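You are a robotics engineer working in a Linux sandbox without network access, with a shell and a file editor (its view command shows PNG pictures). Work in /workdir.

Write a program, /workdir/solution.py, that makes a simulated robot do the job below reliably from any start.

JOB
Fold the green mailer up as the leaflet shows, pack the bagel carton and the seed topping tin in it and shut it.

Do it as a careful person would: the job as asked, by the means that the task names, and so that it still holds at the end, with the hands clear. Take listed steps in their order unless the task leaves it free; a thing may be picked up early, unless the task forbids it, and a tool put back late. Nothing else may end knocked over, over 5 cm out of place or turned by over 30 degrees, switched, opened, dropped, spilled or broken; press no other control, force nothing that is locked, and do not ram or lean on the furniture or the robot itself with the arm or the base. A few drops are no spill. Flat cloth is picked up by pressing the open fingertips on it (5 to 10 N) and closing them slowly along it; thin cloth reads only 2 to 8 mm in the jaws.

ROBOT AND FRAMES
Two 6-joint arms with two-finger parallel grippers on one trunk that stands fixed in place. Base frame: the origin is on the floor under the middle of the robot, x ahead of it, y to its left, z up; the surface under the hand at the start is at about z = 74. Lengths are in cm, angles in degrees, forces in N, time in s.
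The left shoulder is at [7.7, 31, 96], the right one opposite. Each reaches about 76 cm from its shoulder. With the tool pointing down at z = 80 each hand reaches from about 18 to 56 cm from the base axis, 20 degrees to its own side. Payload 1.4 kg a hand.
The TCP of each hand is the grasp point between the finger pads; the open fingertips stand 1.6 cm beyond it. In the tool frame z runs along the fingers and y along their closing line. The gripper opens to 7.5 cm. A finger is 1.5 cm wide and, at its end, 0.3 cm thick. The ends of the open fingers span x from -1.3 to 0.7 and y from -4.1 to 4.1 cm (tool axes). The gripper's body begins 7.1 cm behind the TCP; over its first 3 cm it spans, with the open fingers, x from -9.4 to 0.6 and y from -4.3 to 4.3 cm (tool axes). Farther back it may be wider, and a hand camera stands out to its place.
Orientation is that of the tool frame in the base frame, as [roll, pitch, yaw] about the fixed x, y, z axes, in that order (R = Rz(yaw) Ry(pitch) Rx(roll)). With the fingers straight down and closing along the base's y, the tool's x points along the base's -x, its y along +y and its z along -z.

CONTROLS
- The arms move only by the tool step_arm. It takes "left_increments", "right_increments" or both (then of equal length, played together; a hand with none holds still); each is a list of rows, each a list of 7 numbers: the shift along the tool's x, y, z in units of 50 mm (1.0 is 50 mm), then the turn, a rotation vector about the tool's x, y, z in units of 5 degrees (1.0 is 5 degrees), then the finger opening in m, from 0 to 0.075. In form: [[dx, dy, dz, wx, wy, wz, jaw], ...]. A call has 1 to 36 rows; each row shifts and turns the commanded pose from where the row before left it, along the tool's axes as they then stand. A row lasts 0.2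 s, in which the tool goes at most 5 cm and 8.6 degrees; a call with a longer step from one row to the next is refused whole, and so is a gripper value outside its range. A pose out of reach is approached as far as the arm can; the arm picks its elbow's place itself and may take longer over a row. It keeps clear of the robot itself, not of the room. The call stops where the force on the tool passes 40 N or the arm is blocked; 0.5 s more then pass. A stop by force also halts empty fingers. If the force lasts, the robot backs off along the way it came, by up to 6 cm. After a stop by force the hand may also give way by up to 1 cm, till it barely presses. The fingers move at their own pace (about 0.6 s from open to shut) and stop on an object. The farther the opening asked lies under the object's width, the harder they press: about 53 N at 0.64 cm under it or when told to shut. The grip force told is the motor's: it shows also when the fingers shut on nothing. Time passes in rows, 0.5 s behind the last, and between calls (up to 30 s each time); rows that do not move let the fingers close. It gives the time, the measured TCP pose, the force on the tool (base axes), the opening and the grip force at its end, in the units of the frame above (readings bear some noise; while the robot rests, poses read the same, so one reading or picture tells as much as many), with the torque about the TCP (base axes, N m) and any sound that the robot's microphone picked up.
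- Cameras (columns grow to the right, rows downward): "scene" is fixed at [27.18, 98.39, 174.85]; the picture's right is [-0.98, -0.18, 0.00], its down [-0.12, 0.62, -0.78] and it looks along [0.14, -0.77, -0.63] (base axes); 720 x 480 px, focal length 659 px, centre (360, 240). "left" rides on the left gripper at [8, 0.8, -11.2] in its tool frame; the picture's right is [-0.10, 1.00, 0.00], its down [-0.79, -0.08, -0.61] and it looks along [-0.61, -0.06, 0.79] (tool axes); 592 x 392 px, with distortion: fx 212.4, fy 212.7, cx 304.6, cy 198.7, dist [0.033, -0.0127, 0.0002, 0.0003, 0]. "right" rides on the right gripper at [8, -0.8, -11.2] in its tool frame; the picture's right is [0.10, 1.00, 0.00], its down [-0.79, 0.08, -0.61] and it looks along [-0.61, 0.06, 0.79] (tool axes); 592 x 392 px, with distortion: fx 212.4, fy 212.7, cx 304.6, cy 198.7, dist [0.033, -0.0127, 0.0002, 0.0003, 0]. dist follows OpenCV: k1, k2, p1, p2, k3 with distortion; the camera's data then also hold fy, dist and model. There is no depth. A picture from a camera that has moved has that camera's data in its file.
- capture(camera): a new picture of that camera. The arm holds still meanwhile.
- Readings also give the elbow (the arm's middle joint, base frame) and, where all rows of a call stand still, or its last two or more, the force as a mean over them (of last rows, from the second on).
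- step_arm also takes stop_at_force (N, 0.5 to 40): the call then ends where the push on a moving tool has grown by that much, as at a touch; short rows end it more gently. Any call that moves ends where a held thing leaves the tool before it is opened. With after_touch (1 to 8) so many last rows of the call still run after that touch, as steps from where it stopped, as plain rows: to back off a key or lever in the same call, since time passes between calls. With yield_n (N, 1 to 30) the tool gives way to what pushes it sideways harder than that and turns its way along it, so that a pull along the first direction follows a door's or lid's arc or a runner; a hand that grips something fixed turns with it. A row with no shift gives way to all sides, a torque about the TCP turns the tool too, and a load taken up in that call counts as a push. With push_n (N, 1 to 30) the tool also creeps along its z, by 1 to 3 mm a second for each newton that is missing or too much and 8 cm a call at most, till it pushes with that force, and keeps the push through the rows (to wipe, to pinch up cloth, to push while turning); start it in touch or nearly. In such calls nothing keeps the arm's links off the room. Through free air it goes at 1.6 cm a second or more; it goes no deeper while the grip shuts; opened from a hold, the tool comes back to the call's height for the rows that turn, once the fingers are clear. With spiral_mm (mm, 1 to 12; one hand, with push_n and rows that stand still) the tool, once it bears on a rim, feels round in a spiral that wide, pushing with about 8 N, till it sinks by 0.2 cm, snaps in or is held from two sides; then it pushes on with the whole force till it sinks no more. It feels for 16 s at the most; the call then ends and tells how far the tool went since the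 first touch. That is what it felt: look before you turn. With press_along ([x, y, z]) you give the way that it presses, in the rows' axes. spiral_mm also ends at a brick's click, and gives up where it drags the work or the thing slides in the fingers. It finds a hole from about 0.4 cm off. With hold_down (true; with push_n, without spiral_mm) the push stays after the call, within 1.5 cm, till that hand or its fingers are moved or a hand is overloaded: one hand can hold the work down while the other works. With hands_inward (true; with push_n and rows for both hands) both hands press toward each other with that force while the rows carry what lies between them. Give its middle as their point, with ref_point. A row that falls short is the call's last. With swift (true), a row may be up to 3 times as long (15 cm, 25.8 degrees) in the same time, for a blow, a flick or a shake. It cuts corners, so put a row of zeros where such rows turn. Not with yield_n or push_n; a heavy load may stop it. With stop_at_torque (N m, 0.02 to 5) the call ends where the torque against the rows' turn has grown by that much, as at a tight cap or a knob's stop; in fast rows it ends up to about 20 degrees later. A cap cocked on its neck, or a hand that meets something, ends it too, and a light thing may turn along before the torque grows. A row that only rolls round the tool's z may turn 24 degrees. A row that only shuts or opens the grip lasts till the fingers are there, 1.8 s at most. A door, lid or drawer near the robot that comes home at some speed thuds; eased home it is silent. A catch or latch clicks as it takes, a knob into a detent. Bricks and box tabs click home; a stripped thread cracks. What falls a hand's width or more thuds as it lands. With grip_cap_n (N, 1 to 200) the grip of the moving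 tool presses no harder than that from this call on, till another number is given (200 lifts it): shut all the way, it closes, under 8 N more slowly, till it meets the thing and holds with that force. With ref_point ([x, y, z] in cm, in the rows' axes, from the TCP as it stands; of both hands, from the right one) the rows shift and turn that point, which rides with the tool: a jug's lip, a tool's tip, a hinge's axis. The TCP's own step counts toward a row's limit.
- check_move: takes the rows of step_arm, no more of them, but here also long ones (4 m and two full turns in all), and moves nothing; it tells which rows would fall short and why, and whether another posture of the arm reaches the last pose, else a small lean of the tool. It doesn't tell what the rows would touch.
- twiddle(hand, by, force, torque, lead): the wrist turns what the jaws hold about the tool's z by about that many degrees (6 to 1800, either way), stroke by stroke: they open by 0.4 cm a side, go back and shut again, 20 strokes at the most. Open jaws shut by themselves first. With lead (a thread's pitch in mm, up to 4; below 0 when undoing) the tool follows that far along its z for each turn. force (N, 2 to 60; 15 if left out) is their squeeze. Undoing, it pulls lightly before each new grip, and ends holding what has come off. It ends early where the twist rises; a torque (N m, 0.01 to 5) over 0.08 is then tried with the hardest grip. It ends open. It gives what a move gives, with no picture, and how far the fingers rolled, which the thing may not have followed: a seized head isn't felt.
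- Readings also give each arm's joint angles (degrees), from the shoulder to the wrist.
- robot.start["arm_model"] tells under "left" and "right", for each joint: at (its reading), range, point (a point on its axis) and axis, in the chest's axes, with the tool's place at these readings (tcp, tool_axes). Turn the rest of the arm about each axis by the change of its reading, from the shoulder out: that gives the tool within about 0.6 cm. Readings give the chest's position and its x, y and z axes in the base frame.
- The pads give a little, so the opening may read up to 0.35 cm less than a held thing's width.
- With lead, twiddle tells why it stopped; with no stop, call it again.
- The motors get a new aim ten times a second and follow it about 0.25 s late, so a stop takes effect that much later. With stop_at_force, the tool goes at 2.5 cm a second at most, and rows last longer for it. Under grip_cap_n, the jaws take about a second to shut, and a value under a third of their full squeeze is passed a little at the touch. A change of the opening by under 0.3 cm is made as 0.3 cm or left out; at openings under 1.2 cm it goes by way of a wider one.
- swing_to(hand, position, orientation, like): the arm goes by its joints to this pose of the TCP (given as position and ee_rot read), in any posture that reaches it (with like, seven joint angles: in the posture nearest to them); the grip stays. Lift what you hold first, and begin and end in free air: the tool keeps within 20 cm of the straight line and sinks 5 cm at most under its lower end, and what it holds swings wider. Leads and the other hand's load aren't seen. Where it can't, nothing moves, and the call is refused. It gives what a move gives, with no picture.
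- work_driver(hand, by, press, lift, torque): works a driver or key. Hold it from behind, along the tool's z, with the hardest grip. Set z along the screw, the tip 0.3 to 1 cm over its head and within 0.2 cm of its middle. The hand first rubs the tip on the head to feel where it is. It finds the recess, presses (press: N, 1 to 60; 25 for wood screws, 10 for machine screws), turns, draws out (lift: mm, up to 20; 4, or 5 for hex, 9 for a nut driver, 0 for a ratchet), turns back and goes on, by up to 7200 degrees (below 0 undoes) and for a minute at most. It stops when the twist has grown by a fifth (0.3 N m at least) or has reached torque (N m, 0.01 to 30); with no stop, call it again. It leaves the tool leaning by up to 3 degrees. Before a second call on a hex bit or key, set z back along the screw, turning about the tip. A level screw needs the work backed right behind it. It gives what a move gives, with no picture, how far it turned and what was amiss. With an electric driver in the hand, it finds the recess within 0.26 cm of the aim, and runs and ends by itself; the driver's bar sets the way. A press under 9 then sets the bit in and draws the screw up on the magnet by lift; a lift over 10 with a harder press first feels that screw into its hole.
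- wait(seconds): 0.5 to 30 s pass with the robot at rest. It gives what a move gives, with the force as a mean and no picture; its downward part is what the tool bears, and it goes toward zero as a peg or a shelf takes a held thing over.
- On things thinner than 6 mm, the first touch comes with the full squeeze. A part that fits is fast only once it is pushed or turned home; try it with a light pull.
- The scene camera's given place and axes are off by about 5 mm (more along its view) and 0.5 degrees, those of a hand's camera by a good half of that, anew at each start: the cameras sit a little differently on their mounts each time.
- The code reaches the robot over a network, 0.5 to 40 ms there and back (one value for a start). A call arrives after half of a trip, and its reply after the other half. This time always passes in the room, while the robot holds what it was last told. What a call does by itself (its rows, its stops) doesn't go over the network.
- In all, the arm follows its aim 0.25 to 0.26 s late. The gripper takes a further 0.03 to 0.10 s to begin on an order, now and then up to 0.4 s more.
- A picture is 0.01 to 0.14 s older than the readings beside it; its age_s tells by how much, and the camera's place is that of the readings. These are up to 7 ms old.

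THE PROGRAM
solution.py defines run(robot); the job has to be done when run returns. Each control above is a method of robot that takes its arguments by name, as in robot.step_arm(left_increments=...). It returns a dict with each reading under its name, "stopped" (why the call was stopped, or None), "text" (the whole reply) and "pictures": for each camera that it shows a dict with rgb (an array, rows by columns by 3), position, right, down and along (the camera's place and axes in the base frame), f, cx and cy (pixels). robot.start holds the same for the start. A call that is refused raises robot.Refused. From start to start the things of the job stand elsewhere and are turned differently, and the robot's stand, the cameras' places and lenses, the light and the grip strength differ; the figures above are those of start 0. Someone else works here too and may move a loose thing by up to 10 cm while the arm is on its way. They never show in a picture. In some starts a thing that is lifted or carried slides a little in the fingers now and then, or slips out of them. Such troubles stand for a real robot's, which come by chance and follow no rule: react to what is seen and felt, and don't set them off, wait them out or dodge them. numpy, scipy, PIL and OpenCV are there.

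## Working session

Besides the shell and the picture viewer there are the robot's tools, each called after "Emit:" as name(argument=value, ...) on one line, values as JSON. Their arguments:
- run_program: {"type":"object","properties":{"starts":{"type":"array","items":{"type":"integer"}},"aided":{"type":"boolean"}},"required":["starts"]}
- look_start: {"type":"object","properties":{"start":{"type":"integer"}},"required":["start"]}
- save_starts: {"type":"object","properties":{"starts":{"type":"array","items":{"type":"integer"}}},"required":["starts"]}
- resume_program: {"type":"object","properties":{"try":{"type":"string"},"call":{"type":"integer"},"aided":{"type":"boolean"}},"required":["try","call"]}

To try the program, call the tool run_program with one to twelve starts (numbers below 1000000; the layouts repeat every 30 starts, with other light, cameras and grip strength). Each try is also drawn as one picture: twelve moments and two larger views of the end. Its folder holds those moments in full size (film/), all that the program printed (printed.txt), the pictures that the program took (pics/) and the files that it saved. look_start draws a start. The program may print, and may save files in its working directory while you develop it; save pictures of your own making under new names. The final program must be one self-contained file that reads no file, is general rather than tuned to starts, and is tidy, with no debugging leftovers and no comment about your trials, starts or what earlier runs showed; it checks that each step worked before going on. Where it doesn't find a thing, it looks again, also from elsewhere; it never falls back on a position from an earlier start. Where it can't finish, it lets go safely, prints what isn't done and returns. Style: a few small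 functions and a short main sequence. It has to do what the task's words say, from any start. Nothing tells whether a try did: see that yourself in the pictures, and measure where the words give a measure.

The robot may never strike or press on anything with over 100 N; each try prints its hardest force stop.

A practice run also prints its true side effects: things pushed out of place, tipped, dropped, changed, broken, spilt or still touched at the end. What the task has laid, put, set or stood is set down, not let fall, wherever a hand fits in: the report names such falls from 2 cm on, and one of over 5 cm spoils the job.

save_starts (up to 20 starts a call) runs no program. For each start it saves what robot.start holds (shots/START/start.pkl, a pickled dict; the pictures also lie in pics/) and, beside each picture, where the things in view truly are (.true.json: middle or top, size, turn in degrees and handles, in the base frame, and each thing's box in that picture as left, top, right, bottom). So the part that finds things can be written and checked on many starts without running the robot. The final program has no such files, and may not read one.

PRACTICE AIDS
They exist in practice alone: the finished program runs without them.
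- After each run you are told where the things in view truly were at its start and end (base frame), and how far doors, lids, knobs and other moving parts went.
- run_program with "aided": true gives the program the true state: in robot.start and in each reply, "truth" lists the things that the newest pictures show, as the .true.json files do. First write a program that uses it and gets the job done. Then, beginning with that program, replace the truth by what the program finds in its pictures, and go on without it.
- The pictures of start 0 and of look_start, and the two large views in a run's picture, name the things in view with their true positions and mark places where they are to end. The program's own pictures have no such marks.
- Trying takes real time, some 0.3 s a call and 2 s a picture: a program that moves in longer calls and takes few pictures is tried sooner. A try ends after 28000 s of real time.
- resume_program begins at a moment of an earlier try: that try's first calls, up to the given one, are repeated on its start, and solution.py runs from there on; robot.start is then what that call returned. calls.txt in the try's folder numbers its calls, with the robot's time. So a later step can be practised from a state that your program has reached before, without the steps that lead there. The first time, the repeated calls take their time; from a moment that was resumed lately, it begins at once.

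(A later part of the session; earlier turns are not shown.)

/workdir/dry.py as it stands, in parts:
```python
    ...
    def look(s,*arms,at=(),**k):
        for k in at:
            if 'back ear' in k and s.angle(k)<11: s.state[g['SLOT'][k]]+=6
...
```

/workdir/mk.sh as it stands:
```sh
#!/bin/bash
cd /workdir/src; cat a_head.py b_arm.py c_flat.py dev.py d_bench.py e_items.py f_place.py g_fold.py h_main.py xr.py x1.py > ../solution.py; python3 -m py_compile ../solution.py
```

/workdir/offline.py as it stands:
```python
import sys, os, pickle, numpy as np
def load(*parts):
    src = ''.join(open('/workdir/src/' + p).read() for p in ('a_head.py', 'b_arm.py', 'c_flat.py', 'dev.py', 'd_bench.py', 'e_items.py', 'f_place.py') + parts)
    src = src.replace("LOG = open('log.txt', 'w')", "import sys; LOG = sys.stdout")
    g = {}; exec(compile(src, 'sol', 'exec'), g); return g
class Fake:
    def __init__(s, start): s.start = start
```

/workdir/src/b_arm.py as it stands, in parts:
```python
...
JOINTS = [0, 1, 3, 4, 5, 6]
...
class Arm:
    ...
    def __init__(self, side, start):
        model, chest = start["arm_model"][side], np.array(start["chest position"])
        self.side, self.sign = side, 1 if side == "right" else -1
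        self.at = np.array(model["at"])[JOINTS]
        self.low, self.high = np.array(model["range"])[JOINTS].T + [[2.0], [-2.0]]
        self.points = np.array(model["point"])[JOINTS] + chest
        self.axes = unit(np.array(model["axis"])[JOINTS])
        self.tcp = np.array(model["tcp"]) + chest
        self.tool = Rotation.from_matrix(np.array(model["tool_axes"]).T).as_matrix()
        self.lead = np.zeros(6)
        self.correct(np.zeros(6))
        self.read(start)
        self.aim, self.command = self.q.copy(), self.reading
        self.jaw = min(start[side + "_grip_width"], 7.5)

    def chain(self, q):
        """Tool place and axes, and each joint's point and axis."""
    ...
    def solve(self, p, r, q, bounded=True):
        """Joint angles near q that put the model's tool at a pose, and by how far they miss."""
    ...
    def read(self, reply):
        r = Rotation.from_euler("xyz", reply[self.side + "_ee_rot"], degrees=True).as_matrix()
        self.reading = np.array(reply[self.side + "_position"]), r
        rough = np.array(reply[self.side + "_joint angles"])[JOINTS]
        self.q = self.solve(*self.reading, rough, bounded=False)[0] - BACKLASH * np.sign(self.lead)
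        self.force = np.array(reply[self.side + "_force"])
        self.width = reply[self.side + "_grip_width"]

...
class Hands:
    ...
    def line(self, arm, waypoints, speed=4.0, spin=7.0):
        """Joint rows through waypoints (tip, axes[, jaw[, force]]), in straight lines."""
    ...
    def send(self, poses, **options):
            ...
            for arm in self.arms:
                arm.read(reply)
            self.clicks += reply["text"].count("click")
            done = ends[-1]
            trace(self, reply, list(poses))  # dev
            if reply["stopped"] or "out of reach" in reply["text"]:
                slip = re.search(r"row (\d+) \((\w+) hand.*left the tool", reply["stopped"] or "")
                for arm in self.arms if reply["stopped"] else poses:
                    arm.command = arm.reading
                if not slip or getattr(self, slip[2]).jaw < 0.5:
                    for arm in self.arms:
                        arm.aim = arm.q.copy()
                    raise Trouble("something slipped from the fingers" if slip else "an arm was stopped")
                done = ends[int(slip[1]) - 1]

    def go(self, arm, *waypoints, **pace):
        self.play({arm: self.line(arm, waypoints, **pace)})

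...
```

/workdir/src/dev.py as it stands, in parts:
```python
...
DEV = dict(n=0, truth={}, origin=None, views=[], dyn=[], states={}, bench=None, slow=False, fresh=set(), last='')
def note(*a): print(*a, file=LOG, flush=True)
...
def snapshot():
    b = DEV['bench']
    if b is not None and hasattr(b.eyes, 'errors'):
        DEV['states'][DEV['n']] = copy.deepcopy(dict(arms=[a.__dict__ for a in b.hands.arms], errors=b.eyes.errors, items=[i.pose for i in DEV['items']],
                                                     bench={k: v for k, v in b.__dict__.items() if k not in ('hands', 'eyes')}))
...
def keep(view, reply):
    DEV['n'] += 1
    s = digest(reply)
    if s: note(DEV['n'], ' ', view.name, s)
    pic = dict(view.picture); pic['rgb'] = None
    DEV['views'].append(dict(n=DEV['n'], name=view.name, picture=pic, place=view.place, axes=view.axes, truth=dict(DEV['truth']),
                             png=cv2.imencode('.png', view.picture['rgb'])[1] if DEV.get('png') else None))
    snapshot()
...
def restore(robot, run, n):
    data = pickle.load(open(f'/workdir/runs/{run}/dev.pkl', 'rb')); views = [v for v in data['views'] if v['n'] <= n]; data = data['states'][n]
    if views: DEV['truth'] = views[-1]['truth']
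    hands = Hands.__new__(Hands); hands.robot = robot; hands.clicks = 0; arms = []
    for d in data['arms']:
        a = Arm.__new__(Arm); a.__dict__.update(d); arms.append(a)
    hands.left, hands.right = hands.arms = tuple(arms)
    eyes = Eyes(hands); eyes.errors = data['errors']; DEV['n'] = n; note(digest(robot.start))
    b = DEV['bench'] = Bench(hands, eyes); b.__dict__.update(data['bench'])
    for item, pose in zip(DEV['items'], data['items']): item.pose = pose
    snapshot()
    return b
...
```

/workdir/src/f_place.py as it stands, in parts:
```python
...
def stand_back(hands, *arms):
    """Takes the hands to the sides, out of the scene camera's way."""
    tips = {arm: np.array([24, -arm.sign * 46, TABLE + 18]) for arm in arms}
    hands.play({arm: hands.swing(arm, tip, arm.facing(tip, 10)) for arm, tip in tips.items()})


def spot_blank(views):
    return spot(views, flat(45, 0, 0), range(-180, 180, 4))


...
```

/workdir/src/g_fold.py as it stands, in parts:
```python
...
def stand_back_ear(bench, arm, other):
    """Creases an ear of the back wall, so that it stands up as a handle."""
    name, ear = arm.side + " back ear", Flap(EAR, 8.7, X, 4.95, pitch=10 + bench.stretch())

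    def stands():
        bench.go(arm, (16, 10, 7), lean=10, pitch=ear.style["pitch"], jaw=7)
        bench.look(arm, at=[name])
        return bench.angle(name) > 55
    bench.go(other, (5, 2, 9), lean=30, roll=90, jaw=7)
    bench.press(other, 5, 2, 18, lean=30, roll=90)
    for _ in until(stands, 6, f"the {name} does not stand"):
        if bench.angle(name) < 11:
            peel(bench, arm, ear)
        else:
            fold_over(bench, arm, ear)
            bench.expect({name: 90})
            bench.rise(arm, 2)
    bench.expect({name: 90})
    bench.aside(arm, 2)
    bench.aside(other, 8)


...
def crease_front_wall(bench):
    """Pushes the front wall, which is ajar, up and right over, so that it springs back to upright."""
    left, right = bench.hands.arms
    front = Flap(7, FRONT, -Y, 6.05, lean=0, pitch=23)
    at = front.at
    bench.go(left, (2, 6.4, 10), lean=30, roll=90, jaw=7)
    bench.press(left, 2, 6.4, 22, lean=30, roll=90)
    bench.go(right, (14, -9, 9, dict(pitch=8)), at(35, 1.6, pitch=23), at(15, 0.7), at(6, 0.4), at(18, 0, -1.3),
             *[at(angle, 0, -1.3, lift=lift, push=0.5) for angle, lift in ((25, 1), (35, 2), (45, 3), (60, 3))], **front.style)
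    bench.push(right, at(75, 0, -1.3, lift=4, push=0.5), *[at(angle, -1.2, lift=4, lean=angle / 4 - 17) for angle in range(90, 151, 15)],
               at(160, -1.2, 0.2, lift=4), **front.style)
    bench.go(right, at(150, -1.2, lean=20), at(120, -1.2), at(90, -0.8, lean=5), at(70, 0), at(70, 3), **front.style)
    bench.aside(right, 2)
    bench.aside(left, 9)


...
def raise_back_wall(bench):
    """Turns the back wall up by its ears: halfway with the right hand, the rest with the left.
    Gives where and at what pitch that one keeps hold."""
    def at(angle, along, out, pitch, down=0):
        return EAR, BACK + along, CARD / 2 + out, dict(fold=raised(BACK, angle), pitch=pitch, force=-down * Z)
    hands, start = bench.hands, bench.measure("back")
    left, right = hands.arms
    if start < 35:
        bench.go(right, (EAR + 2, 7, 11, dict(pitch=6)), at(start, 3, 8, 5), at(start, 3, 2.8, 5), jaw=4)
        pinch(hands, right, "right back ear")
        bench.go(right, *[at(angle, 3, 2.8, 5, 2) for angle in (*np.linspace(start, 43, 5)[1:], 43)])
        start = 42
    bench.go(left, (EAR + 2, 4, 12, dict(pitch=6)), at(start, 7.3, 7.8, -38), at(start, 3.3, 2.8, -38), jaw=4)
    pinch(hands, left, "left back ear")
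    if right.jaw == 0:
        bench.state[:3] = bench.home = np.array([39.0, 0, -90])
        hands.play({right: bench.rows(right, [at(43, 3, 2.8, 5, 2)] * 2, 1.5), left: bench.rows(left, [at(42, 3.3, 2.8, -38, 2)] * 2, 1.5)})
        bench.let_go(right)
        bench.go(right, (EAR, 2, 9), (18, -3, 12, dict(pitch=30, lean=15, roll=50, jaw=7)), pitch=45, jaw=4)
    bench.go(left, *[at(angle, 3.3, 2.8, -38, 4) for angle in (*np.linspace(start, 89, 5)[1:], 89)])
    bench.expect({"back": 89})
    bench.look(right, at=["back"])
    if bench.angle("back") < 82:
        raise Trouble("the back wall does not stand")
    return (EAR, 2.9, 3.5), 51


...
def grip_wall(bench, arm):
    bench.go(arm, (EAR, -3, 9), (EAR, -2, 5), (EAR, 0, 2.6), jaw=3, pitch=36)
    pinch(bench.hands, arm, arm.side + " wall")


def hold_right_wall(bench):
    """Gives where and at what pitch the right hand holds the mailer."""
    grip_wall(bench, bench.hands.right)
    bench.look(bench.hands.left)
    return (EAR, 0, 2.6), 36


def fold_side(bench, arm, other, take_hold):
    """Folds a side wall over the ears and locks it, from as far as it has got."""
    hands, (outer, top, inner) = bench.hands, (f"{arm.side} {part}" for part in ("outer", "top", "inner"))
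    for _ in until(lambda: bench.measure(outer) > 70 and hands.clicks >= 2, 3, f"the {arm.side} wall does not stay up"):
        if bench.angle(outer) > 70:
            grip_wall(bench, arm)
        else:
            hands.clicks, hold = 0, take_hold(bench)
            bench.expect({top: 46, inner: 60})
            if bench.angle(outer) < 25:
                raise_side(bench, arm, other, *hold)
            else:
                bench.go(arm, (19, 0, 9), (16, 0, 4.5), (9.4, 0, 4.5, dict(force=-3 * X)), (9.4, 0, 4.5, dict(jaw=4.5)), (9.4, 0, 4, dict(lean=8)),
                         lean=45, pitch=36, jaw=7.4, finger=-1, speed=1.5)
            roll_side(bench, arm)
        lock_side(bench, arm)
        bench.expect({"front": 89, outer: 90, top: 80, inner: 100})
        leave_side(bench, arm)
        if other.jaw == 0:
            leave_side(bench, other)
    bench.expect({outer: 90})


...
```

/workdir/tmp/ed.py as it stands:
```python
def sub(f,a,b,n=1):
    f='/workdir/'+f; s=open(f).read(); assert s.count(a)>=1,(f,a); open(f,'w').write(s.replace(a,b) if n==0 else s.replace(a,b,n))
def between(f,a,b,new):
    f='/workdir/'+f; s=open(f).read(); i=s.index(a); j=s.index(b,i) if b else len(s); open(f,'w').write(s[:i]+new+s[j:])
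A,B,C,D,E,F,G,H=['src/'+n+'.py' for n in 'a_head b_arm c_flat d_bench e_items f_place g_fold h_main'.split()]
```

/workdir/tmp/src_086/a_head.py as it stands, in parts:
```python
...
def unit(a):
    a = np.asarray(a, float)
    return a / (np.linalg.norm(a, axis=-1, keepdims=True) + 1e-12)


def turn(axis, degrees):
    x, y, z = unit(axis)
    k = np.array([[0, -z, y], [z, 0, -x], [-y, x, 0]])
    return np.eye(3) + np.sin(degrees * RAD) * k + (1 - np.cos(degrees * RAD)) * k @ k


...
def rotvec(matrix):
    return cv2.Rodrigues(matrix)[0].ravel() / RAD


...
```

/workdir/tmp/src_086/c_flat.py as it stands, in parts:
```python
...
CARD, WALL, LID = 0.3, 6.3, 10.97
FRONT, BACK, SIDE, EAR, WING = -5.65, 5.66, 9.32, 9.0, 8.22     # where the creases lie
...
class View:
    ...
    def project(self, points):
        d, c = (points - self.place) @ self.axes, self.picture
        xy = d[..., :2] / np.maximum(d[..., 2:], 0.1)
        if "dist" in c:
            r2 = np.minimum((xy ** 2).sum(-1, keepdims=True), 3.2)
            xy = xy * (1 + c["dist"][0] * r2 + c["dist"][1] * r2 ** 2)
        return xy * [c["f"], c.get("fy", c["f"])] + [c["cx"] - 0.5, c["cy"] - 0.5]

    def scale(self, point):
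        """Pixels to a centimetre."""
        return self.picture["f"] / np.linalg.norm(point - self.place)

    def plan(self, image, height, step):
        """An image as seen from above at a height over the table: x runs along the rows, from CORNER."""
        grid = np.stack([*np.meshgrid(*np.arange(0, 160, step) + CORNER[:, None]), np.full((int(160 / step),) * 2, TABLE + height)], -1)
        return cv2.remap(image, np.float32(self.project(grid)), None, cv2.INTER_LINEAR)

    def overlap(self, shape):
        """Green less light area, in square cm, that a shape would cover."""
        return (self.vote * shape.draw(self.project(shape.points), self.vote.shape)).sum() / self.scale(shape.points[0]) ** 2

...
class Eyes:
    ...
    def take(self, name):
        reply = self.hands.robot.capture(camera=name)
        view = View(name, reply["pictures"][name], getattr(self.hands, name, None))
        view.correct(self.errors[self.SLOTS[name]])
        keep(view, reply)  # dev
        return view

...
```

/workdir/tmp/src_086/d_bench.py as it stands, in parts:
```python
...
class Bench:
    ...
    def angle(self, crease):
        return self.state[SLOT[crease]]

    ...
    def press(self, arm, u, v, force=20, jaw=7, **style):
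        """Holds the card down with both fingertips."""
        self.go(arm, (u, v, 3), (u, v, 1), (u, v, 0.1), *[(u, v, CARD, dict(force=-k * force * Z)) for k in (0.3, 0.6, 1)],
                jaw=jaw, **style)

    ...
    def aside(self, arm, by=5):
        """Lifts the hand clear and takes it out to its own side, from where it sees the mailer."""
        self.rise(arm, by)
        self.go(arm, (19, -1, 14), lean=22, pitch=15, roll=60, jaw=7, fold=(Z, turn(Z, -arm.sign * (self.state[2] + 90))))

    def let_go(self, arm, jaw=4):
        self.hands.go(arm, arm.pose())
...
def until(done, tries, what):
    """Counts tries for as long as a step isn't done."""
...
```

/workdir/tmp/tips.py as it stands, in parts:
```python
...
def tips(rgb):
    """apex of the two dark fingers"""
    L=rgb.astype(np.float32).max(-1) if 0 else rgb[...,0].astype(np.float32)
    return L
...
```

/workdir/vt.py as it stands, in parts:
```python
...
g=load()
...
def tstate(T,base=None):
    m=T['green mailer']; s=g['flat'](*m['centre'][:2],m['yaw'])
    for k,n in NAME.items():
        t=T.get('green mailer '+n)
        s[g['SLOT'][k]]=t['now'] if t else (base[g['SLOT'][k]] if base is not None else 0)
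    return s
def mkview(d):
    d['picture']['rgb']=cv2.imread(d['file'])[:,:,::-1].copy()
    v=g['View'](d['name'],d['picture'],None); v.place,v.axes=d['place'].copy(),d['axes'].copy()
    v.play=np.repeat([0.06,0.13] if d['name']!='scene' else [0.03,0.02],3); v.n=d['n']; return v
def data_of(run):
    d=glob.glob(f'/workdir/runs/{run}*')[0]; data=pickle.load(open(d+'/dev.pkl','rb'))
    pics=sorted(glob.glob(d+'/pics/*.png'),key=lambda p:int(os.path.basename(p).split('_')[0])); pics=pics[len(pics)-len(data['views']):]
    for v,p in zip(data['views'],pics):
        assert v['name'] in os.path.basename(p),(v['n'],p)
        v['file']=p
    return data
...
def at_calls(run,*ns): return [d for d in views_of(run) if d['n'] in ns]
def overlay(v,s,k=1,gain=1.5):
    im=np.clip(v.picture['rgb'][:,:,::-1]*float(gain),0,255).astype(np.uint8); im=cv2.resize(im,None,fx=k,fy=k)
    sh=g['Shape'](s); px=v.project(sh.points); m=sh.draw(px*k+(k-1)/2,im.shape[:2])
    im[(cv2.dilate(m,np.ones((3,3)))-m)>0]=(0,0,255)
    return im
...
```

```bash
cd /workdir && grep -v more runs/092_start18/log.txt | sed -n '/^STAGE front/,/^14[0-9] /p' | cut -c1-190; grep -v more runs/092_start18/log.txt | sed -n '/^STAGE right/,/^279 /p' | cut -c1-170
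```

```text
STAGE front 112
  SEE (38.3 0.6 -87.0) err (-0.14 -0.07 0.03) 661 front=0/0 
116  L(-4.9 -8.5 0.2) e(0.1 -0.7 -0.1) F(2 1 13) j2.4/0 M(38.3 0.7 -87)  
117  R(8.8 8.2 2.7) e(-0.2 0.0 0.5) F(1 -2 2) j4.5/0   
118  R(8.8 8.2 2.6) e(-0.2 -0.0 0.4) F(-2 1 2) j0.3/18   
119  R(9.0 5.0 8.4) e(-0.0 -0.6 -0.0) F(4 -8 -1) j0.3/14 M(37.7 0.6 -88 tilt25) bw=4 fw=25 lbe=90 low=2  
120  L(-15.4 -8.3 6.7) e(-0.4 -0.3 -0.3) F(1 -0 -1) j2.4/0 M(37.7 0.6 -87 tilt25)  
121  R(9.0 8.0 3.1) e(-0.0 -0.2 0.9) F(-1 -14 1) j0.3/13 M(39.1 2.7 -48) bw=8  
122  R(8.9 8.0 2.5) e(-0.1 -0.2 0.3) F(0 -6 1) j4.0/0   
123  R(8.9 7.8 8.4) e(0.0 -0.1 -0.1) F(-1 -11 0) j4.0/0   
124  R(13.5 -13.5 14.0) e(0.1 -0.0 0.0) F(1 6 1) j7.0/0 fw=26  
125  L(-16.5 1.7 9.6) e(-0.3 0.0 -0.1) F(2 0 -6) j2.4/0   
126  L(-14.6 11.7 13.9) e(0.2 -0.3 -0.1) F(-5 -3 -3) j7.0/0   
  SEE (39.0 2.6 -48.3) err (-0.05 -0.10 -0.25) 552 front=26/26 
130  L(-1.9 6.3 10.0) e(0.1 -0.1 0.0) F(-3 0 -1) j7.0/0 rbe=90  
131  L(-1.4 6.5 0.7) e(0.6 0.1 0.4) F(2 1 1) j7.0/0  stopped in row 8 (left hand): the arm was blocked (hand on something outside); the commanded pose is now the measured one 
TROUBLE an arm was stopped 131
132  L(-1.9 6.5 0.5) e(-0.5 -0.0 -0.2) F(4 1 1) j7.0/0 M(39.0 2.7 -48)  
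133  L(-1.9 6.4 0.5) e(-0.5 -0.1 -0.2) F(4 1 2) j7.5/0 M(39.1 2.7 -48)  
134  L(-2.9 6.1 11.6) e(-0.9 -0.3 -0.9) F(-4 -1 -3) j7.5/0 M(39.0 2.8 -48)  
135  R(13.4 -13.9 14.0) e(-0.0 -0.1 0.0) F(1 5 -1) j7.0/0   
136  R(13.4 -13.9 14.0) e(-0.0 -0.1 -0.0) F(0 3 0) j7.5/0   
137  R(13.5 -14.3 25.4) e(0.1 -0.3 -0.5) F(-3 -6 -4) j7.5/0   
138  L(-3.5 5.9 12.2) e(-0.7 -0.3 -0.5) F(-3 -1 -1) j7.5/0   
139  L(-15.5 11.6 13.6) e(-0.7 -0.3 -0.4) F(6 3 -0) j7.0/0   
140  R(13.5 -14.6 26.1) e(0.0 -0.3 -0.4) F(-2 -2 -3) j7.5/0   
STAGE right 220
  SEE (37.0 -0.0 -89.7) err (-0.16 -0.04 0.31) 700 ro=-0/0 
  SEE (37.0 -0.0 -89.7) err (-0.16 -0.04 0.30) 700 back=0/-0 
227  R(9.0 8.6 3.1) e(0.0 -0.0 0.1) F(3 -4 2) j4.0/0   
228  R(9.0 8.6 3.0) e(0.0 0.0 0.0) F(-1 4 3) j0.2/54 M(37.2 -0.1 -90) rbe=90  
229  R(8.9 5.9 4.3) e(-0.1 -0.0 0.0) F(-2 3 2) j0.2/54 M(37.1 -0.1 -90) bw=42 fw=84  
230  L(-9.5 5.3 3.5) e(-0.5 -1.0 -1.0) F(0 0 3) j4.0/0 lbe=89  
231  L(-9.1 5.2 3.4) e(-0.1 -1.1 -1.0) F(1 -1 3) j0.2/54 M(37.1 0.2 -90) lbe=90  
232  R(8.5 5.6 4.2) e(-0.5 -0.3 -0.0) F(1 -5 5) j0.2/54 L(-9.3 4.8 3.4) e(-0.3 -1.4 -1.1) F(-2 -5 2) j0.2/54 M(38.6 0.4 -90) bw=41 rbe=89  
233  R(8.4 5.6 4.3) e(-0.1 0.0 0.1) F(4 -6 1) j0.2/55 M(38.7 0.4 -90)  
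234  R(8.4 5.7 4.3) e(-0.0 0.1 0.0) F(2 -5 2) j4.0/0 M(38.6 0.4 -90)  
235  R(17.9 -3.2 11.6) e(-0.1 -0.2 -0.3) F(-2 4 -1) j7.0/0 M(38.6 0.5 -90) fw=84 lbe=91  
236  L(-9.5 1.2 2.1) e(-0.5 -1.7 -1.4) F(1 2 5) j0.2/54 M(38.0 0.6 -88) bw=88 lbe=89 lfe=91  
  SEE (37.8 0.6 -88.2) err (-0.16 -0.02 -0.24) 364 back=88/88 
239  R(24.7 -0.2 0.9) e(-0.0 -0.2 -0.1) F(2 1 4) j0.0/42   
240  L(-10.2 1.9 2.9) e(-0.8 -0.9 -0.6) F(4 2 -2) j0.2/54 M(38.1 1.3 -83 tilt6) bw=86 lbe=85 lfe=86 low=5  
241  R(21.5 -0.4 1.4) e(-0.2 -0.4 -0.1) F(-0 -0 -2) j0.0/41 M(38.1 1.3 -82 tilt6) low=4 row=2  
242  L(-10.1 1.4 2.3) e(-1.1 -1.5 -1.2) F(-8 -1 7) j0.2/54 M(37.8 1.4 -81 tilt1) bw=87 lfe=88 riw=3 row=7 rwt=4  
243  R(11.1 -0.0 9.7) e(-0.1 -0.0 -0.1) F(6 -8 1) j7.4/0 rbe=90 rfe=91 riw=9 row=90 rwt=10  
244  R(8.2 -0.0 5.7) e(0.5 -0.0 -0.4) F(8 -4 3) j7.4/0 M(37.8 1.3 -82 tilt1) fw=84 rbe=91 rfe=90 riw=13 rwt=88  
245  R(9.7 -0.0 2.9) e(0.3 -0.0 -0.1) F(1 -2 0) j1.8/17 M(37.6 0.9 -81 tilt1) lbe=84 lfe=86 rbe=93 rfe=92 riw=94 rwt=75  
246  R(9.9 -0.2 2.9) e(0.5 -0.2 -0.1) F(-3 1 -2) j0.9/54 M(37.5 1.0 -82 tilt1) lbe=85 lfe=87 rbe=90 rfe=90 riw=111 rwt=69  
247  R(9.9 -0.3 2.9) e(0.5 -0.2 -0.1) F(-0 -1 1) j0.9/54   
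248  R(9.8 -0.3 2.9) e(-0.1 0.0 0.0) F(0 0 -0) j0.9/52   
249  R(9.7 -0.2 2.9) e(-0.2 0.0 0.1) F(-3 1 -0) j2.0/0 bw=86 lfe=88 rbe=89 rfe=89 riw=102 row=89  
250  R(9.4 -1.7 3.5) e(0.4 -0.2 -0.3) F(5 -5 -0) j2.0/1 M(37.0 0.9 -85 tilt1) bw=87 lbe=87 lfe=90 riw=96 rwt=68  
251  R(9.6 -1.8 3.5) e(0.6 -0.3 -0.2) F(3 -3 1) j0.9/54 M(36.9 1.0 -85 tilt1) lbe=88 lfe=91 rbe=90 rfe=90 riw=111 row=90 rwt=69  
252  R(9.6 -1.8 3.5) e(0.6 -0.3 -0.2) F(3 -3 1) j0.9/54 M(36.9 1.1 -85 tilt1)  
253  R(9.6 -1.8 3.5) e(0.6 -0.3 -0.2) F(2 -3 1) j0.9/13 M(36.9 1.0 -85 tilt1)  
254  R(9.6 -1.9 3.5) e(0.6 -0.4 -0.2) F(6 -3 8) j0.9/12   
255  R(9.6 -2.0 3.4) e(0.6 -0.5 -0.1) F(5 -3 15) j0.9/13 M(36.9 1.1 -85 tilt1) riw=110 rwt=71  
256  R(9.6 -2.1 3.2) e(0.6 -0.6 -0.0) F(1 0 21) j0.9/14 riw=100 rwt=80  ['heard: click, click']
257  R(9.7 -1.8 3.4) e(0.0 0.2 0.2) F(0 1 3) j0.9/14   
258  R(9.7 -2.0 3.1) e(0.1 0.1 -0.1) F(1 0 2) j2.7/0 M(36.9 1.0 -85 tilt1) rwt=79  
259  R(9.2 -3.0 8.8) e(0.2 -0.0 -0.2) F(0 1 -3) j2.7/0   
260  R(9.3 -3.1 9.7) e(0.1 -0.0 -0.1) F(-2 1 -4) j2.7/0   
261  R(19.0 -1.6 13.7) e(0.1 -0.0 -0.3) F(1 -8 -2) j7.0/0 fw=84  
262  L(-8.2 2.3 2.3) e(0.0 -0.2 -0.0) F(-3 -0 1) j0.2/54 M(36.8 1.0 -85) fw=85  
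263  L(-8.6 1.8 2.0) e(-0.3 -0.7 -0.3) F(-1 0 2) j2.6/0 M(36.7 1.0 -85) fw=87 lfe=92  
264  L(-9.6 -3.6 8.5) e(-0.6 -0.6 -0.4) F(-0 2 -4) j2.6/0 M(36.5 1.2 -84) lfe=82  
265  L(-10.2 -4.3 9.2) e(-0.7 -0.7 -0.4) F(-0 -0 -3) j2.6/0 row=90  
266  L(-19.3 -1.3 13.6) e(-0.3 -0.9 -0.4) F(1 -6 -4) j7.0/0 rbe=90 riw=100  
  SEE (36.4 1.1 -84.3) err (-0.09 -0.06 -0.34) 558 lfe=90/82 ro=90/90 
STAGE left 269
  SEE (36.4 1.1 -84.3) err (-0.10 -0.06 -0.34) 555 lfe=90/82 lo=-0/0 
273  R(8.9 -0.1 2.4) e(-0.1 -0.1 -0.2) F(3 -5 2) j3.0/0 bw=87 fw=87  
274  R(8.8 0.1 2.5) e(-0.2 0.1 -0.1) F(1 -2 1) j0.9/54 M(36.6 1.2 -84) fw=88 riw=101  
275  R(8.8 0.1 2.5) e(-0.2 0.1 -0.1) F(0 -2 2) j0.9/54   
  SEE (36.4 1.1 -84.1) err (-0.16 -0.05 -0.14) 390 lfe=90/82 
278  L(-25.6 -1.2 6.3) e(-0.9 -1.1 5.3) F(-0 0 3) j0.0/41   ["left hand out of reach, approached as far as the arm can: row 11 (row 11: the arm would meet the robot's bod
TROUBLE an arm was stopped 278
279  L(-25.6 -1.1 6.3) e(-0.0 0.0 -0.1) F(1 1 3) j0.0/41   ["left hand out of reach, approached as far as the arm can: row 1 (row 1: the arm would meet the robot's body; 
```

```bash
cd /workdir && for d in runs/08[045]_* runs/092*; do echo -n "$(basename $d): "; sed -n '/^STAGE front/,/^STAGE rfe/p' $d/log.txt | grep -E "^[0-9]+  L\(-[12]\.[0-9] [56]\.[0-9] 0\.[0-9]\)" | cut -c1-90 | head -1; echo; done | grep L; grep -v more runs/092_start13/log.txt | sed -n '/^126 /,/^150 /p' | cut -c1-330; python3 - <<'EOF'
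import sys; sys.path.insert(0,'/workdir')
from vt import *
for r in ('092_start13','092_start18'):
    S=pickle.load(open(f'/workdir/runs/{r}/dev.pkl','rb'))['states']
    for n in (130,131):
        a=S[n]['arms'][0]; print(r,n,a['q'],a['aim'],a['command'][0],a['reading'][0], a['force'])
EOF
```

```text
080_start2: 184  L(-2.5 6.2 0.1) e(-0.5 -0.2 -0.2) F(3 -1 16) j7.0/0 M(39.0 2.1 -48)  
080_start5: 132  L(-2.5 5.7 0.0) e(-0.5 -0.7 -0.3) F(3 -1 18) j7.0/0   
080_start6: 140  L(-2.8 6.2 0.2) e(-0.8 -0.2 -0.1) F(-0 -2 21) j7.0/0   
080_start7: 123  L(-2.7 6.3 0.3) e(-0.7 -0.1 -0.0) F(1 -1 19) j6.9/0   
080_start8: 135  L(-2.9 6.2 0.2) e(-0.9 -0.2 -0.1) F(2 1 19) j7.0/0   
084_start2: 146  L(-2.8 6.1 0.1) e(-0.8 -0.3 -0.2) F(6 2 15) j7.0/0   
084_start4: 142  L(-2.8 6.1 0.0) e(-0.7 -0.3 -0.2) F(3 1 16) j7.0/0 rbe=89  
085_start13: 131  L(-2.7 6.5 0.1) e(-0.7 0.1 -0.2) F(3 -0 18) j7.0/0   
085_start14: 139  L(-2.7 6.1 0.0) e(-0.7 -0.3 -0.3) F(0 -1 19) j6.9/0 rbe=89  
085_start17: 128  L(-2.5 6.0 0.1) e(-0.5 -0.4 -0.2) F(1 0 19) j7.0/0   
092_start13: 131  L(-1.9 6.4 0.6) e(0.1 -0.0 0.3) F(-1 -1 1) j7.0/0 M(35.6 1.8 -44) stopped in row 6 (l
092_start16: 127  L(-2.6 5.8 0.0) e(-0.6 -0.6 -0.3) F(4 0 19) j7.0/0 M(39.1 3.2 -49)  
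092_start18: 131  L(-1.4 6.5 0.7) e(0.6 0.1 0.4) F(2 1 1) j7.0/0  stopped in row 8 (left hand): the arm
092_start19: 145  L(-2.4 6.5 0.1) e(-0.3 0.1 -0.2) F(-1 0 21) j7.0/0 M(39.1 2.3 -48)  
126  L(-14.7 12.1 13.9) e(0.1 0.1 -0.1) F(-5 -4 -2) j7.0/0   
  SEE (35.5 1.9 -44.5) err (-0.03 0.07 -0.46) 622 front=27/27 
130  L(-1.8 6.5 10.0) e(0.2 0.1 0.0) F(-2 0 1) j7.0/0 rbe=90  
131  L(-1.9 6.4 0.6) e(0.1 -0.0 0.3) F(-1 -1 1) j7.0/0 M(35.6 1.8 -44) stopped in row 6 (left hand): the force on the tool passed its limit at 40 N (the readings are from after the stop); the commanded pose is now the measured one 
TROUBLE an arm was stopped 131
132  L(-1.9 6.4 0.6) e(0.0 -0.0 0.0) F(1 1 -1) j7.0/0   
133  L(-1.9 6.3 0.6) e(-0.0 -0.1 0.0) F(1 -0 -0) j7.5/0   
134  L(-1.8 6.2 12.2) e(0.1 -0.1 -0.4) F(-1 0 -4) j7.5/0   
135  R(13.3 -12.7 13.8) e(-0.1 -0.2 -0.1) F(-0 2 0) j7.0/0   
136  R(13.3 -12.8 13.8) e(-0.1 -0.3 -0.1) F(1 5 1) j7.5/0   
137  R(13.3 -13.0 25.4) e(0.0 -0.2 -0.4) F(-3 -6 -5) j7.5/0   
138  L(-1.9 6.0 12.8) e(-0.1 -0.1 -0.4) F(-1 -0 -3) j7.5/0   
139  L(-14.0 12.8 13.8) e(-0.0 -0.0 -0.2) F(6 3 1) j7.2/0   
140  R(13.3 -13.1 26.2) e(0.0 -0.1 -0.2) F(-3 -2 -3) j7.5/0   
141  R(12.6 -14.1 14.0) e(-0.0 0.1 0.0) F(1 2 3) j7.2/0   
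  SEE (35.5 1.9 -44.4) err (-0.14 0.06 -0.43) 633  
  SEE (35.5 1.9 -44.4) err (-0.14 0.05 -0.43) 634 front=27/27 
148  L(-2.3 6.3 9.8) e(-0.3 -0.1 -0.2) F(-7 -0 -0) j7.2/0 rbe=90  
149  L(-2.9 6.2 0.1) e(-0.9 -0.2 -0.2) F(-1 1 23) j7.2/0   
150  R(7.2 -8.6 4.0) e(0.2 0.1 0.0) F(1 -1 -11) j0.0/34 fw=58  
092_start13 130 [ 32.82  17.47 116.58  17.78  84.65 -14.8 ] [ 32.98  17.   117.23  17.57  84.94 -14.37] [38.87  8.04 85.11] [38.76  8.24 85.2 ] [-1.   1.6  0.8]
092_start13 131 [ 32.88  31.11 123.61  -2.88  84.63 -14.48] [ 32.98  31.45 124.01  -3.6   84.94 -14.37] [30.31 14.02 70.66] [38.55  8.29 75.79] [-1.2  0.3  1.1]
092_start18 130 [ 29.83  17.07 115.44  12.04  79.71 -17.97] [ 29.59  16.99 115.63  12.01  79.68 -18.03] [42.26  7.32 87.  ] [41.9   7.41 87.11] [-1.9  2.3 -0.8]
092_start18 131 [ 29.35  30.6  122.86 -10.26  79.   -17.49] [ 29.59  30.85 122.86  -9.03  79.68 -18.03] [32.02 13.93 70.92] [42.42  7.52 77.81] [ 2.4 -0.6  1.4]
```

```bash
cd /workdir && cat > tmp/t1.py <<'EOF'
import sys; sys.path.insert(0,'/workdir')
from vt import *
ds=at_calls('092_start12',106,107)
ims=[]
for d in ds:
    v=mkview(d); s=tstate(d['truth']); im=overlay(v,s,1,1.2); 
    vote=np.dstack([(v.vote<0)*200,(v.vote>0)*255,v.vote*0]).astype(np.uint8)
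    ims.append(np.vstack([cv2.resize(im,(592,392)),cv2.resize(vote,(592,392))]))
    print(d['name'],[ (a,round(v.overlap(g['Shape'](np.where(np.arange(len(s))==g['SLOT']['right back ear'],a,s))),1)) for a in range(-30,61,10)])
cv2.imwrite('/workdir/tmp/o.png',np.hstack(ims))
EOF
python3 tmp/t1.py
```

```text
scene [(-30, np.float64(526.3)), (-20, np.float64(522.4)), (-10, np.float64(518.3)), (0, np.float64(514.7)), (10, np.float64(511.7)), (20, np.float64(509.8)), (30, np.float64(508.4)), (40, np.float64(507.5)), (50, np.float64(507.6)), (60, np.float64(509.0))]
right [(-30, np.float64(515.1)), (-20, np.float64(514.7)), (-10, np.float64(514.7)), (0, np.float64(515.6)), (10, np.float64(518.3)), (20, np.float64(521.2)), (30, np.float64(517.9)), (40, np.float64(511.1)), (50, np.float64(504.5)), (60, np.float64(497.7))]
```

View /workdir/tmp/o.png

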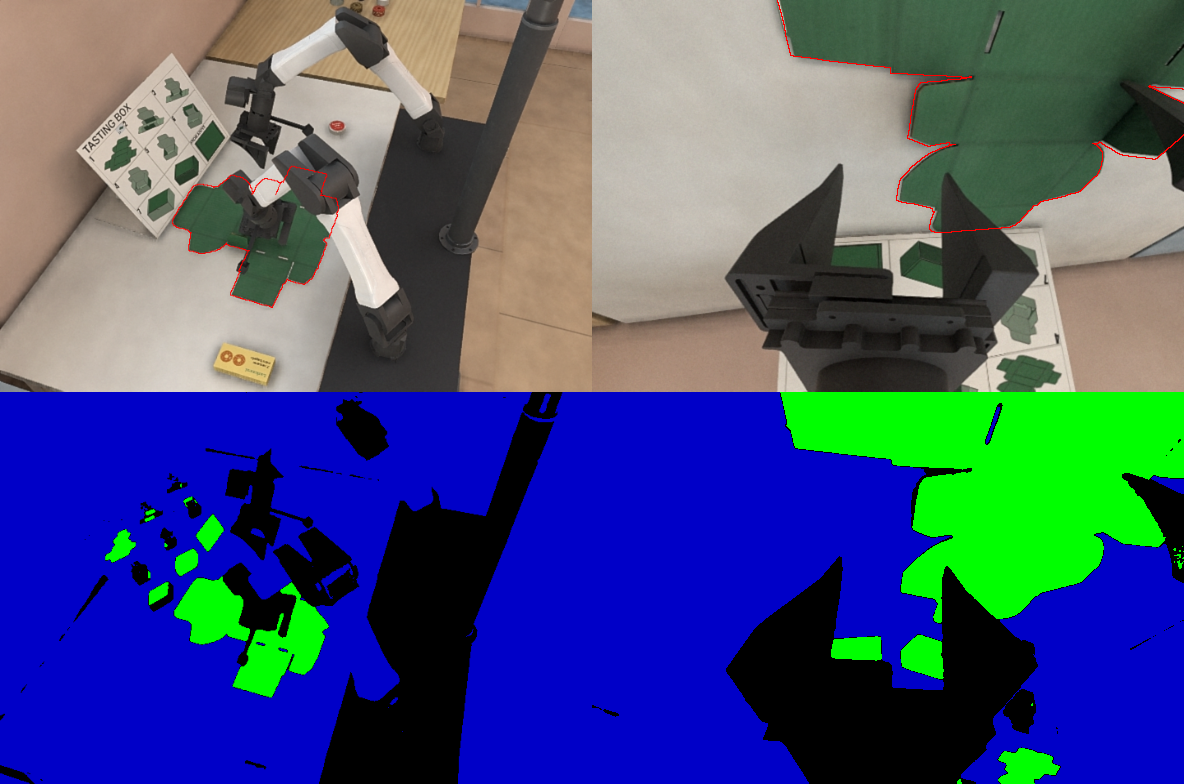

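```bash
cd /workdir/tmp && cat > p1.py <<'EOF'
from ed import *
sub(C,'''    def plan(self, image''','''    def hide(self, arm):
        """Blacks out an arm's links, whose white would pass for the table."""
        joints = arm.chain(arm.q)[2][1:4]
        for a, b in zip(joints, joints[1:]):
            for image in (self.vote, self.red):
                cv2.line(image, *map(tuple, self.project(np.array([a, b])).astype(int).tolist()), 0, int(10 * self.scale((a + b) / 2)))

    def plan(self, image''')
sub(C,'''        keep(view, reply)  # dev
''','''        for arm in self.hands.arms * (name == "scene"):
            view.hide(arm)
        keep(view, reply)  # dev
''')
sub(B,'''        self.lead = np.zeros(6)
''','''        self.lead, self.adrift = np.zeros(6), False
''')
sub(B,'''        rough = np.array(reply[self.side + "_joint angles"])[JOINTS]
        self.q = self.solve(*self.reading, rough, bounded=False)''','''        self.posture = reply[self.side + "_joint angles"]
        self.q = self.solve(*self.reading, np.array(self.posture)[JOINTS], bounded=False)''')
sub(B,'''                    arm.command = arm.reading
''','''                    arm.command, arm.adrift = arm.reading, True
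''')
sub(B,'''    def go(self, arm, *waypoints''','''    def anchor(self, arm):
        """A stop leaves the commanded pose known only roughly; this sets it anew.  For a hand in free air."""
        if arm.adrift:
            with suppress(self.robot.Refused):
                p, r = arm.command
                arm.read(self.robot.swing_to(hand=arm.side, position=p.tolist(), like=list(arm.posture),
                                             orientation=Rotation.from_matrix(r).as_euler("xyz", degrees=True).tolist()))
                arm.adrift = False
                DEV['n'] += 1; note(DEV['n'], 'anchor', arm.side, arm.reading[0] - p, rotvec(r.T @ arm.reading[1])); snapshot()  # dev

    def go(self, arm, *waypoints''')
sub(D,'''turn(Z, -arm.sign * (self.state[2] + 90))))
''','''turn(Z, -arm.sign * (self.state[2] + 90))))
        self.hands.anchor(arm)
''')
sub(F,'''for arm, tip in tips.items()})


def spot_blank''','''for arm, tip in tips.items()})
    for arm in arms:
        hands.anchor(arm)


def spot_blank''')
sub(D,'''(u, v, 3), (u, v, 1), (u, v, 0.1), *[(u, v, CARD, dict(force=-k * force * Z)) for k in (0.3, 0.6, 1)],
                jaw=jaw, **style)''','''(u, v, 3), (u, v, 1.2), (u, v, 0.5), (u, v, 0.1), (u, v, 0.1),
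                *[(u, v, CARD, dict(force=-k * force * Z)) for k in (0.15, 0.35, 0.55, 0.8, 1)], jaw=jaw, **style)''')
sub(G,'''    bench.go(left, (2, 6.4, 10), lean=30, roll=90, jaw=7)
    bench.press(left, 2, 6.4, 22, lean=30, roll=90)''','''    bench.go(left, (2, 6.4, 10), lean=24, roll=90, jaw=7)
    bench.press(left, 2, 6.4, 21, lean=24, roll=90)''')
sub(G,'''    for _ in until(stands, 6, f"the {name} does not stand"):
        if bench.angle(name) < 11:''','''    for i in until(stands, 8, f"the {name} does not stand"):
        if bench.angle(name) < 11 and i % 4 < 3:''')
sub(G,'''    if right.jaw == 0:
        bench.state[:3] = bench.home = np.array([39.0, 0, -90])
''','''    bench.state[:3] = bench.home = np.array([39.0, 0, -90])
    if right.jaw == 0:
''')
between(G,'def hold_right_wall','def fold_side','''def hold_right_wall(bench):
    """Takes the mailer by its right wall and squares it up.  Gives where and at what pitch the hand keeps hold."""
    left, right = bench.hands.arms
    grip_wall(bench, right)
    bench.state[:3] = bench.home
    bench.go(right, (EAR, 0, 2.6), (EAR, 0, 2.6), pitch=36, speed=1.5)
    bench.look(left)
    return (EAR, 0, 2.6), 36


''')
sub('src/dev.py',"a.__dict__.update(d); arms.append(a)","a.adrift = True; a.posture = robot.start[d['side'] + '_joint angles']; a.__dict__.update(d); arms.append(a)")
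EOF
python3 p1.py && cd .. && cat > src/x1.py <<'EOF'
FROM, UNTIL, SLOW, STRICT = ('092_start18',141,'front'), 'left', (), False
def custom(b, items):
    for a in b.hands.arms: b.aside(a, 1)
EOF
./mk.sh && python3 dry.py front 39,2.5,-48 2>&1 | tail -30; cat > tmp/t1.py <<'EOF'
import sys; sys.path.insert(0,'/workdir')
from vt import *
ims=[]
for run,n in (('092_start12',106),('092_start15',2),('092_start16',63+25+2),('092_start19',240)):
    data=data_of(run); d=[d for d in data['views'] if d['name']=='scene' and d['n']>=n][0]; v=mkview(d)
    v.vote[:]=1
    for ad in data['states'][d['n']]['arms']:
        a=g['Arm'].__new__(g['Arm']); a.__dict__.update(ad); v.hide(a)
    im=v.picture['rgb'][:,:,::-1].copy(); im[v.vote==0,0]//=3; ims.append(cv2.resize(im,(600,400)))
cv2.imwrite('/workdir/tmp/o.png',np.vstack([np.hstack(ims[:2]),np.hstack(ims[2:])]))
EOF
python3 tmp/t1.py
```

```text
POSE 39,2.5,-48
  lbe    guard 5.3 phys 2.5 low 3.4 lim 8 trunk -1.0 lid -14.7 wr -2.3
MISS right 3.3 at [57.14 -2.7  81.  ] q [ 25.36  78.43  13.47  68.99  77.78 -13.11]
Traceback (most recent call last):
  File "/workdir/dry.py", line 85, in <module>
    h.log.clear(); h.quiet=name not in show; f()
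                                             ~^^
  File "/workdir/dry.py", line 80, in <lambda>
    L,R=h.arms; G=lambda n,*a:(lambda:g[n](b,*a))
                                      ~~~~^^^^^^
  File "sol", line 1101, in stand_back_ear
  File "sol", line 765, in until
  File "sol", line 1096, in stands
  File "sol", line 725, in go
  File "sol", line 721, in rows
  File "sol", line 182, in line
Trouble: a place is out of reach
```

View /workdir/tmp/o.png

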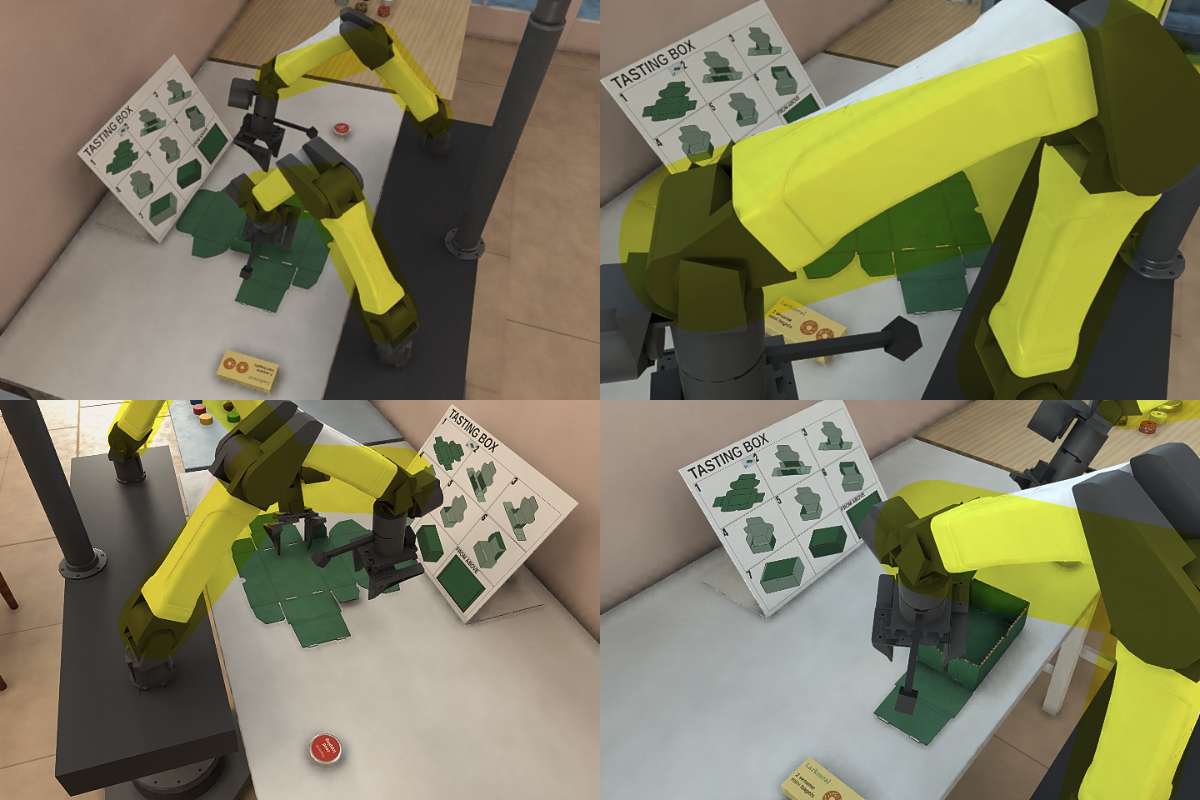

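```bash
cd /workdir/tmp && cat > p1.py <<'EOF'
from ed import *
between(C,'    def hide(self, arm):','    def plan(','''    def hide(self, arm):
        """Disregards an arm's links, whose white would pass for the table."""
        (shoulder, elbow, wrist), mask = arm.chain(arm.q)[2][1:4], np.zeros(self.red.shape, np.uint8)
        for link in np.array([(shoulder, elbow), (elbow + 5 * unit(elbow - shoulder), wrist)]):
            cv2.polylines(mask, [np.int32(self.project(link))], False, 1, int(9.5 * self.scale(link.mean(0))))
        self.red[mask > 0] = self.vote[(mask > 0) & (self.vote < 0)] = 0

''')
EOF
python3 p1.py && cd .. && ./mk.sh && sed -i 's/v.vote\[:\]=1/v.vote[:]=-1/' tmp/t1.py && python3 tmp/t1.py; sed -n 60,100p dry.py
```

```text
                phys=min(phys,touch(s.left,s.left.q,s.left.jaw,s.right,s.right.q,s.right.jaw))
                best=min(best,clearance(s.left,s.left.q,s.right,s.right.q),*[clearance(s.left,x,s.right,y) for x in (s.left.q,s.left.cmd) for y in (s.right.q,s.right.cmd)])
            s.log.append((best[0],phys,low,lim,trunk,lid,wr))
            if not s.quiet:
                print('%2d rows'%n,' '.join(a.side[0].upper()+g['fmt'](g['local'](a.pose()[0]))+g['fmt'](a.q,0) for a in plans),'| guard %.1f %s phys %.1f low %.1f lim %.0f trunk %.0f lid %.1f wr %.1f'%(*best,phys,low,lim,trunk,lid,wr))
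    h=Dry(Fake(pickle.load(open(f'/workdir/shots/{start}/start.pkl','rb'))))
    for a in h.arms: a.cmd=a.q.copy()
    b=g['DEV']['bench']=g['Bench'](h,None); b.state=g['flat'](*pose); b.home=np.array([min(pose[0],max(pose[0]-2.8,39)),0,-90])
    def look(s,*arms,at=(),**k):
        for k in at:
            if 'back ear' in k and s.angle(k)<11: s.state[g['SLOT'][k]]+=6
    g['Bench'].look=look
    return g,h,b
if __name__=='__main__':
    import sys
    show=sys.argv[1].split(',')
    for pose in sys.argv[2:] or ['39,0,-90']:
        g,h,b=make([float(x) for x in pose.split(',')]); print('POSE',pose)
        h.quiet=True
        for a in h.arms: b.go(a,(22,-5,14),lean=10,pitch=10,roll=30)
        L,R=h.arms; G=lambda n,*a:(lambda:g[n](b,*a))
        def peer(a): return lambda:g['in_tray'](b,type('I',(),dict(side=a.side,find=lambda *a:None))(),0)
        b.eyes=type('E',(),dict(take=lambda *a:None))()
        for name,f in dict(lbe=G('stand_back_ear',L,R),rbe=G('stand_back_ear',R,L),front=G('stand_front_wall'),rfe=G('fold_front_ear',R,L),lfe=G('fold_front_ear',L,R),
                           right=G('fold_right_side'),left=G('fold_left_side'),carton=peer(L),tin=peer(R),wings=G('fold_wings'),shut=G('shut_lid')).items():
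            h.log.clear(); h.quiet=name not in show; f()
            print('  %-6s guard %.1f phys %.1f low %.1f lim %.0f trunk %.1f lid %.1f wr %.1f'%(name,*np.min(h.log or [[99]*7],0)))
```

View /workdir/tmp/o.png

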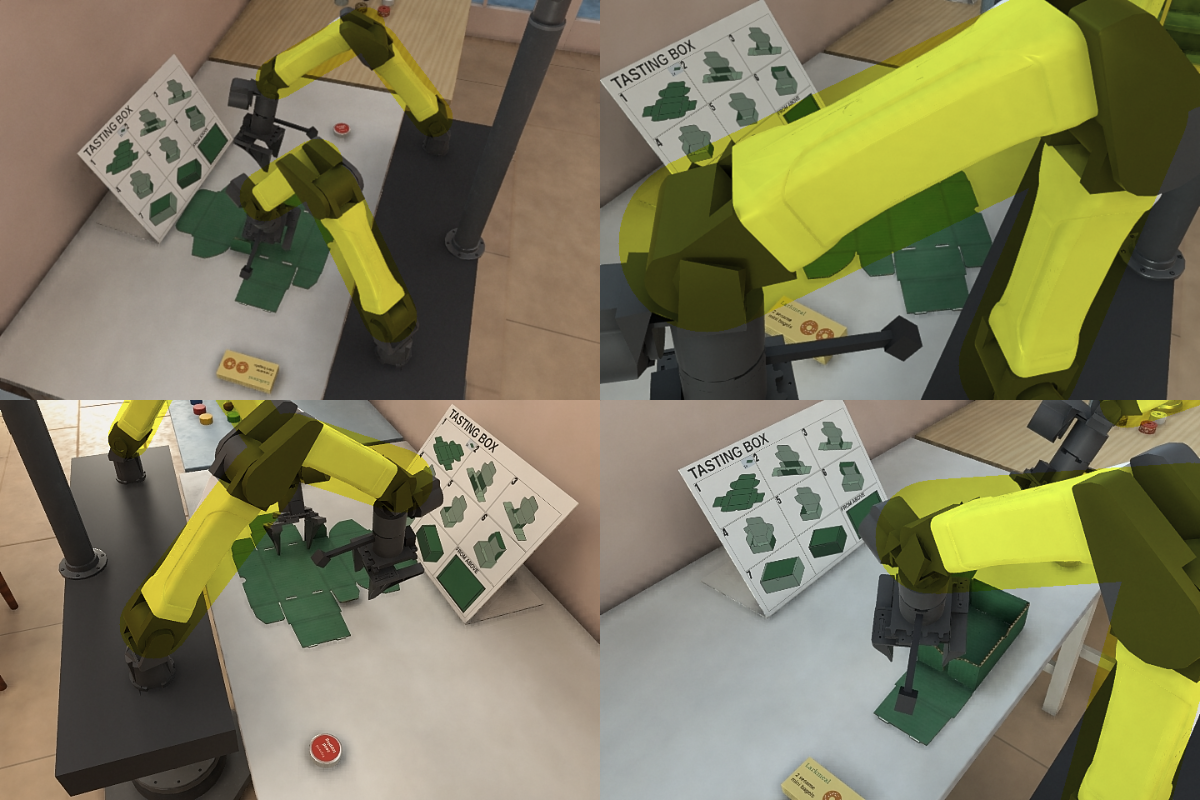

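```bash
cd /workdir && sed -i "s/right=G('fold_right_side'),left=G('fold_left_side')/right=G('fold_side',R,L,g['raise_back_wall']),left=G('fold_side',L,R,g['hold_right_wall'])/" dry.py && grep -n "heard\|click" dry.py; sed -i "s/s.heard *+= *'[a-z ]*click[a-z ]*'/s.clicks+=1/; s/s.heard *= *'[a-z ]*click[a-z ]*'/s.clicks=2/" dry.py; python3 dry.py none 38.5,0,-90 35,0,-90 2>&1 | tail -30
```

```text
46:        def grip(s,a,jaw,cap=200): a.jaw=jaw; a.width=jaw or 0.9; s.heard+='click'*(cap<9)*2; return 0.9
POSE 38.5,0,-90
  lbe    guard 5.7 phys 2.5 low 3.4 lim 33 trunk 12.5 lid -12.7 wr -3.8
  rbe    guard 5.5 phys 2.5 low 3.4 lim 33 trunk 13.0 lid -12.7 wr -3.9
   more (0.0 0.0 0.0)
   more (0.0 0.0 0.0)
   more (0.0 0.0 0.0)
   more (0.0 0.0 0.0)
   more (0.0 0.1 0.0)
   more (0.0 0.1 0.0)
   more (0.0 0.1 0.0)
  front  guard 3.5 phys 1.9 low 4.2 lim 14 trunk 1.7 lid -12.0 wr -3.8
  rfe    guard 3.8 phys 1.9 low 5.7 lim 26 trunk 5.7 lid 0.3 wr 2.3
  lfe    guard 3.8 phys 1.9 low 5.7 lim 37 trunk 5.7 lid 1.9 wr 2.3
Traceback (most recent call last):
  File "/workdir/dry.py", line 85, in <module>
    h.log.clear(); h.quiet=name not in show; f()
                                             ~^^
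  File "/workdir/dry.py", line 80, in <lambda>
    L,R=h.arms; G=lambda n,*a:(lambda:g[n](b,*a))
                                      ~~~~^^^^^^
  File "sol", line 1309, in fold_side
  File "sol", line 1267, in lock_side
  File "sol", line 768, in until
Trouble: the right wall's tabs have not clicked
```

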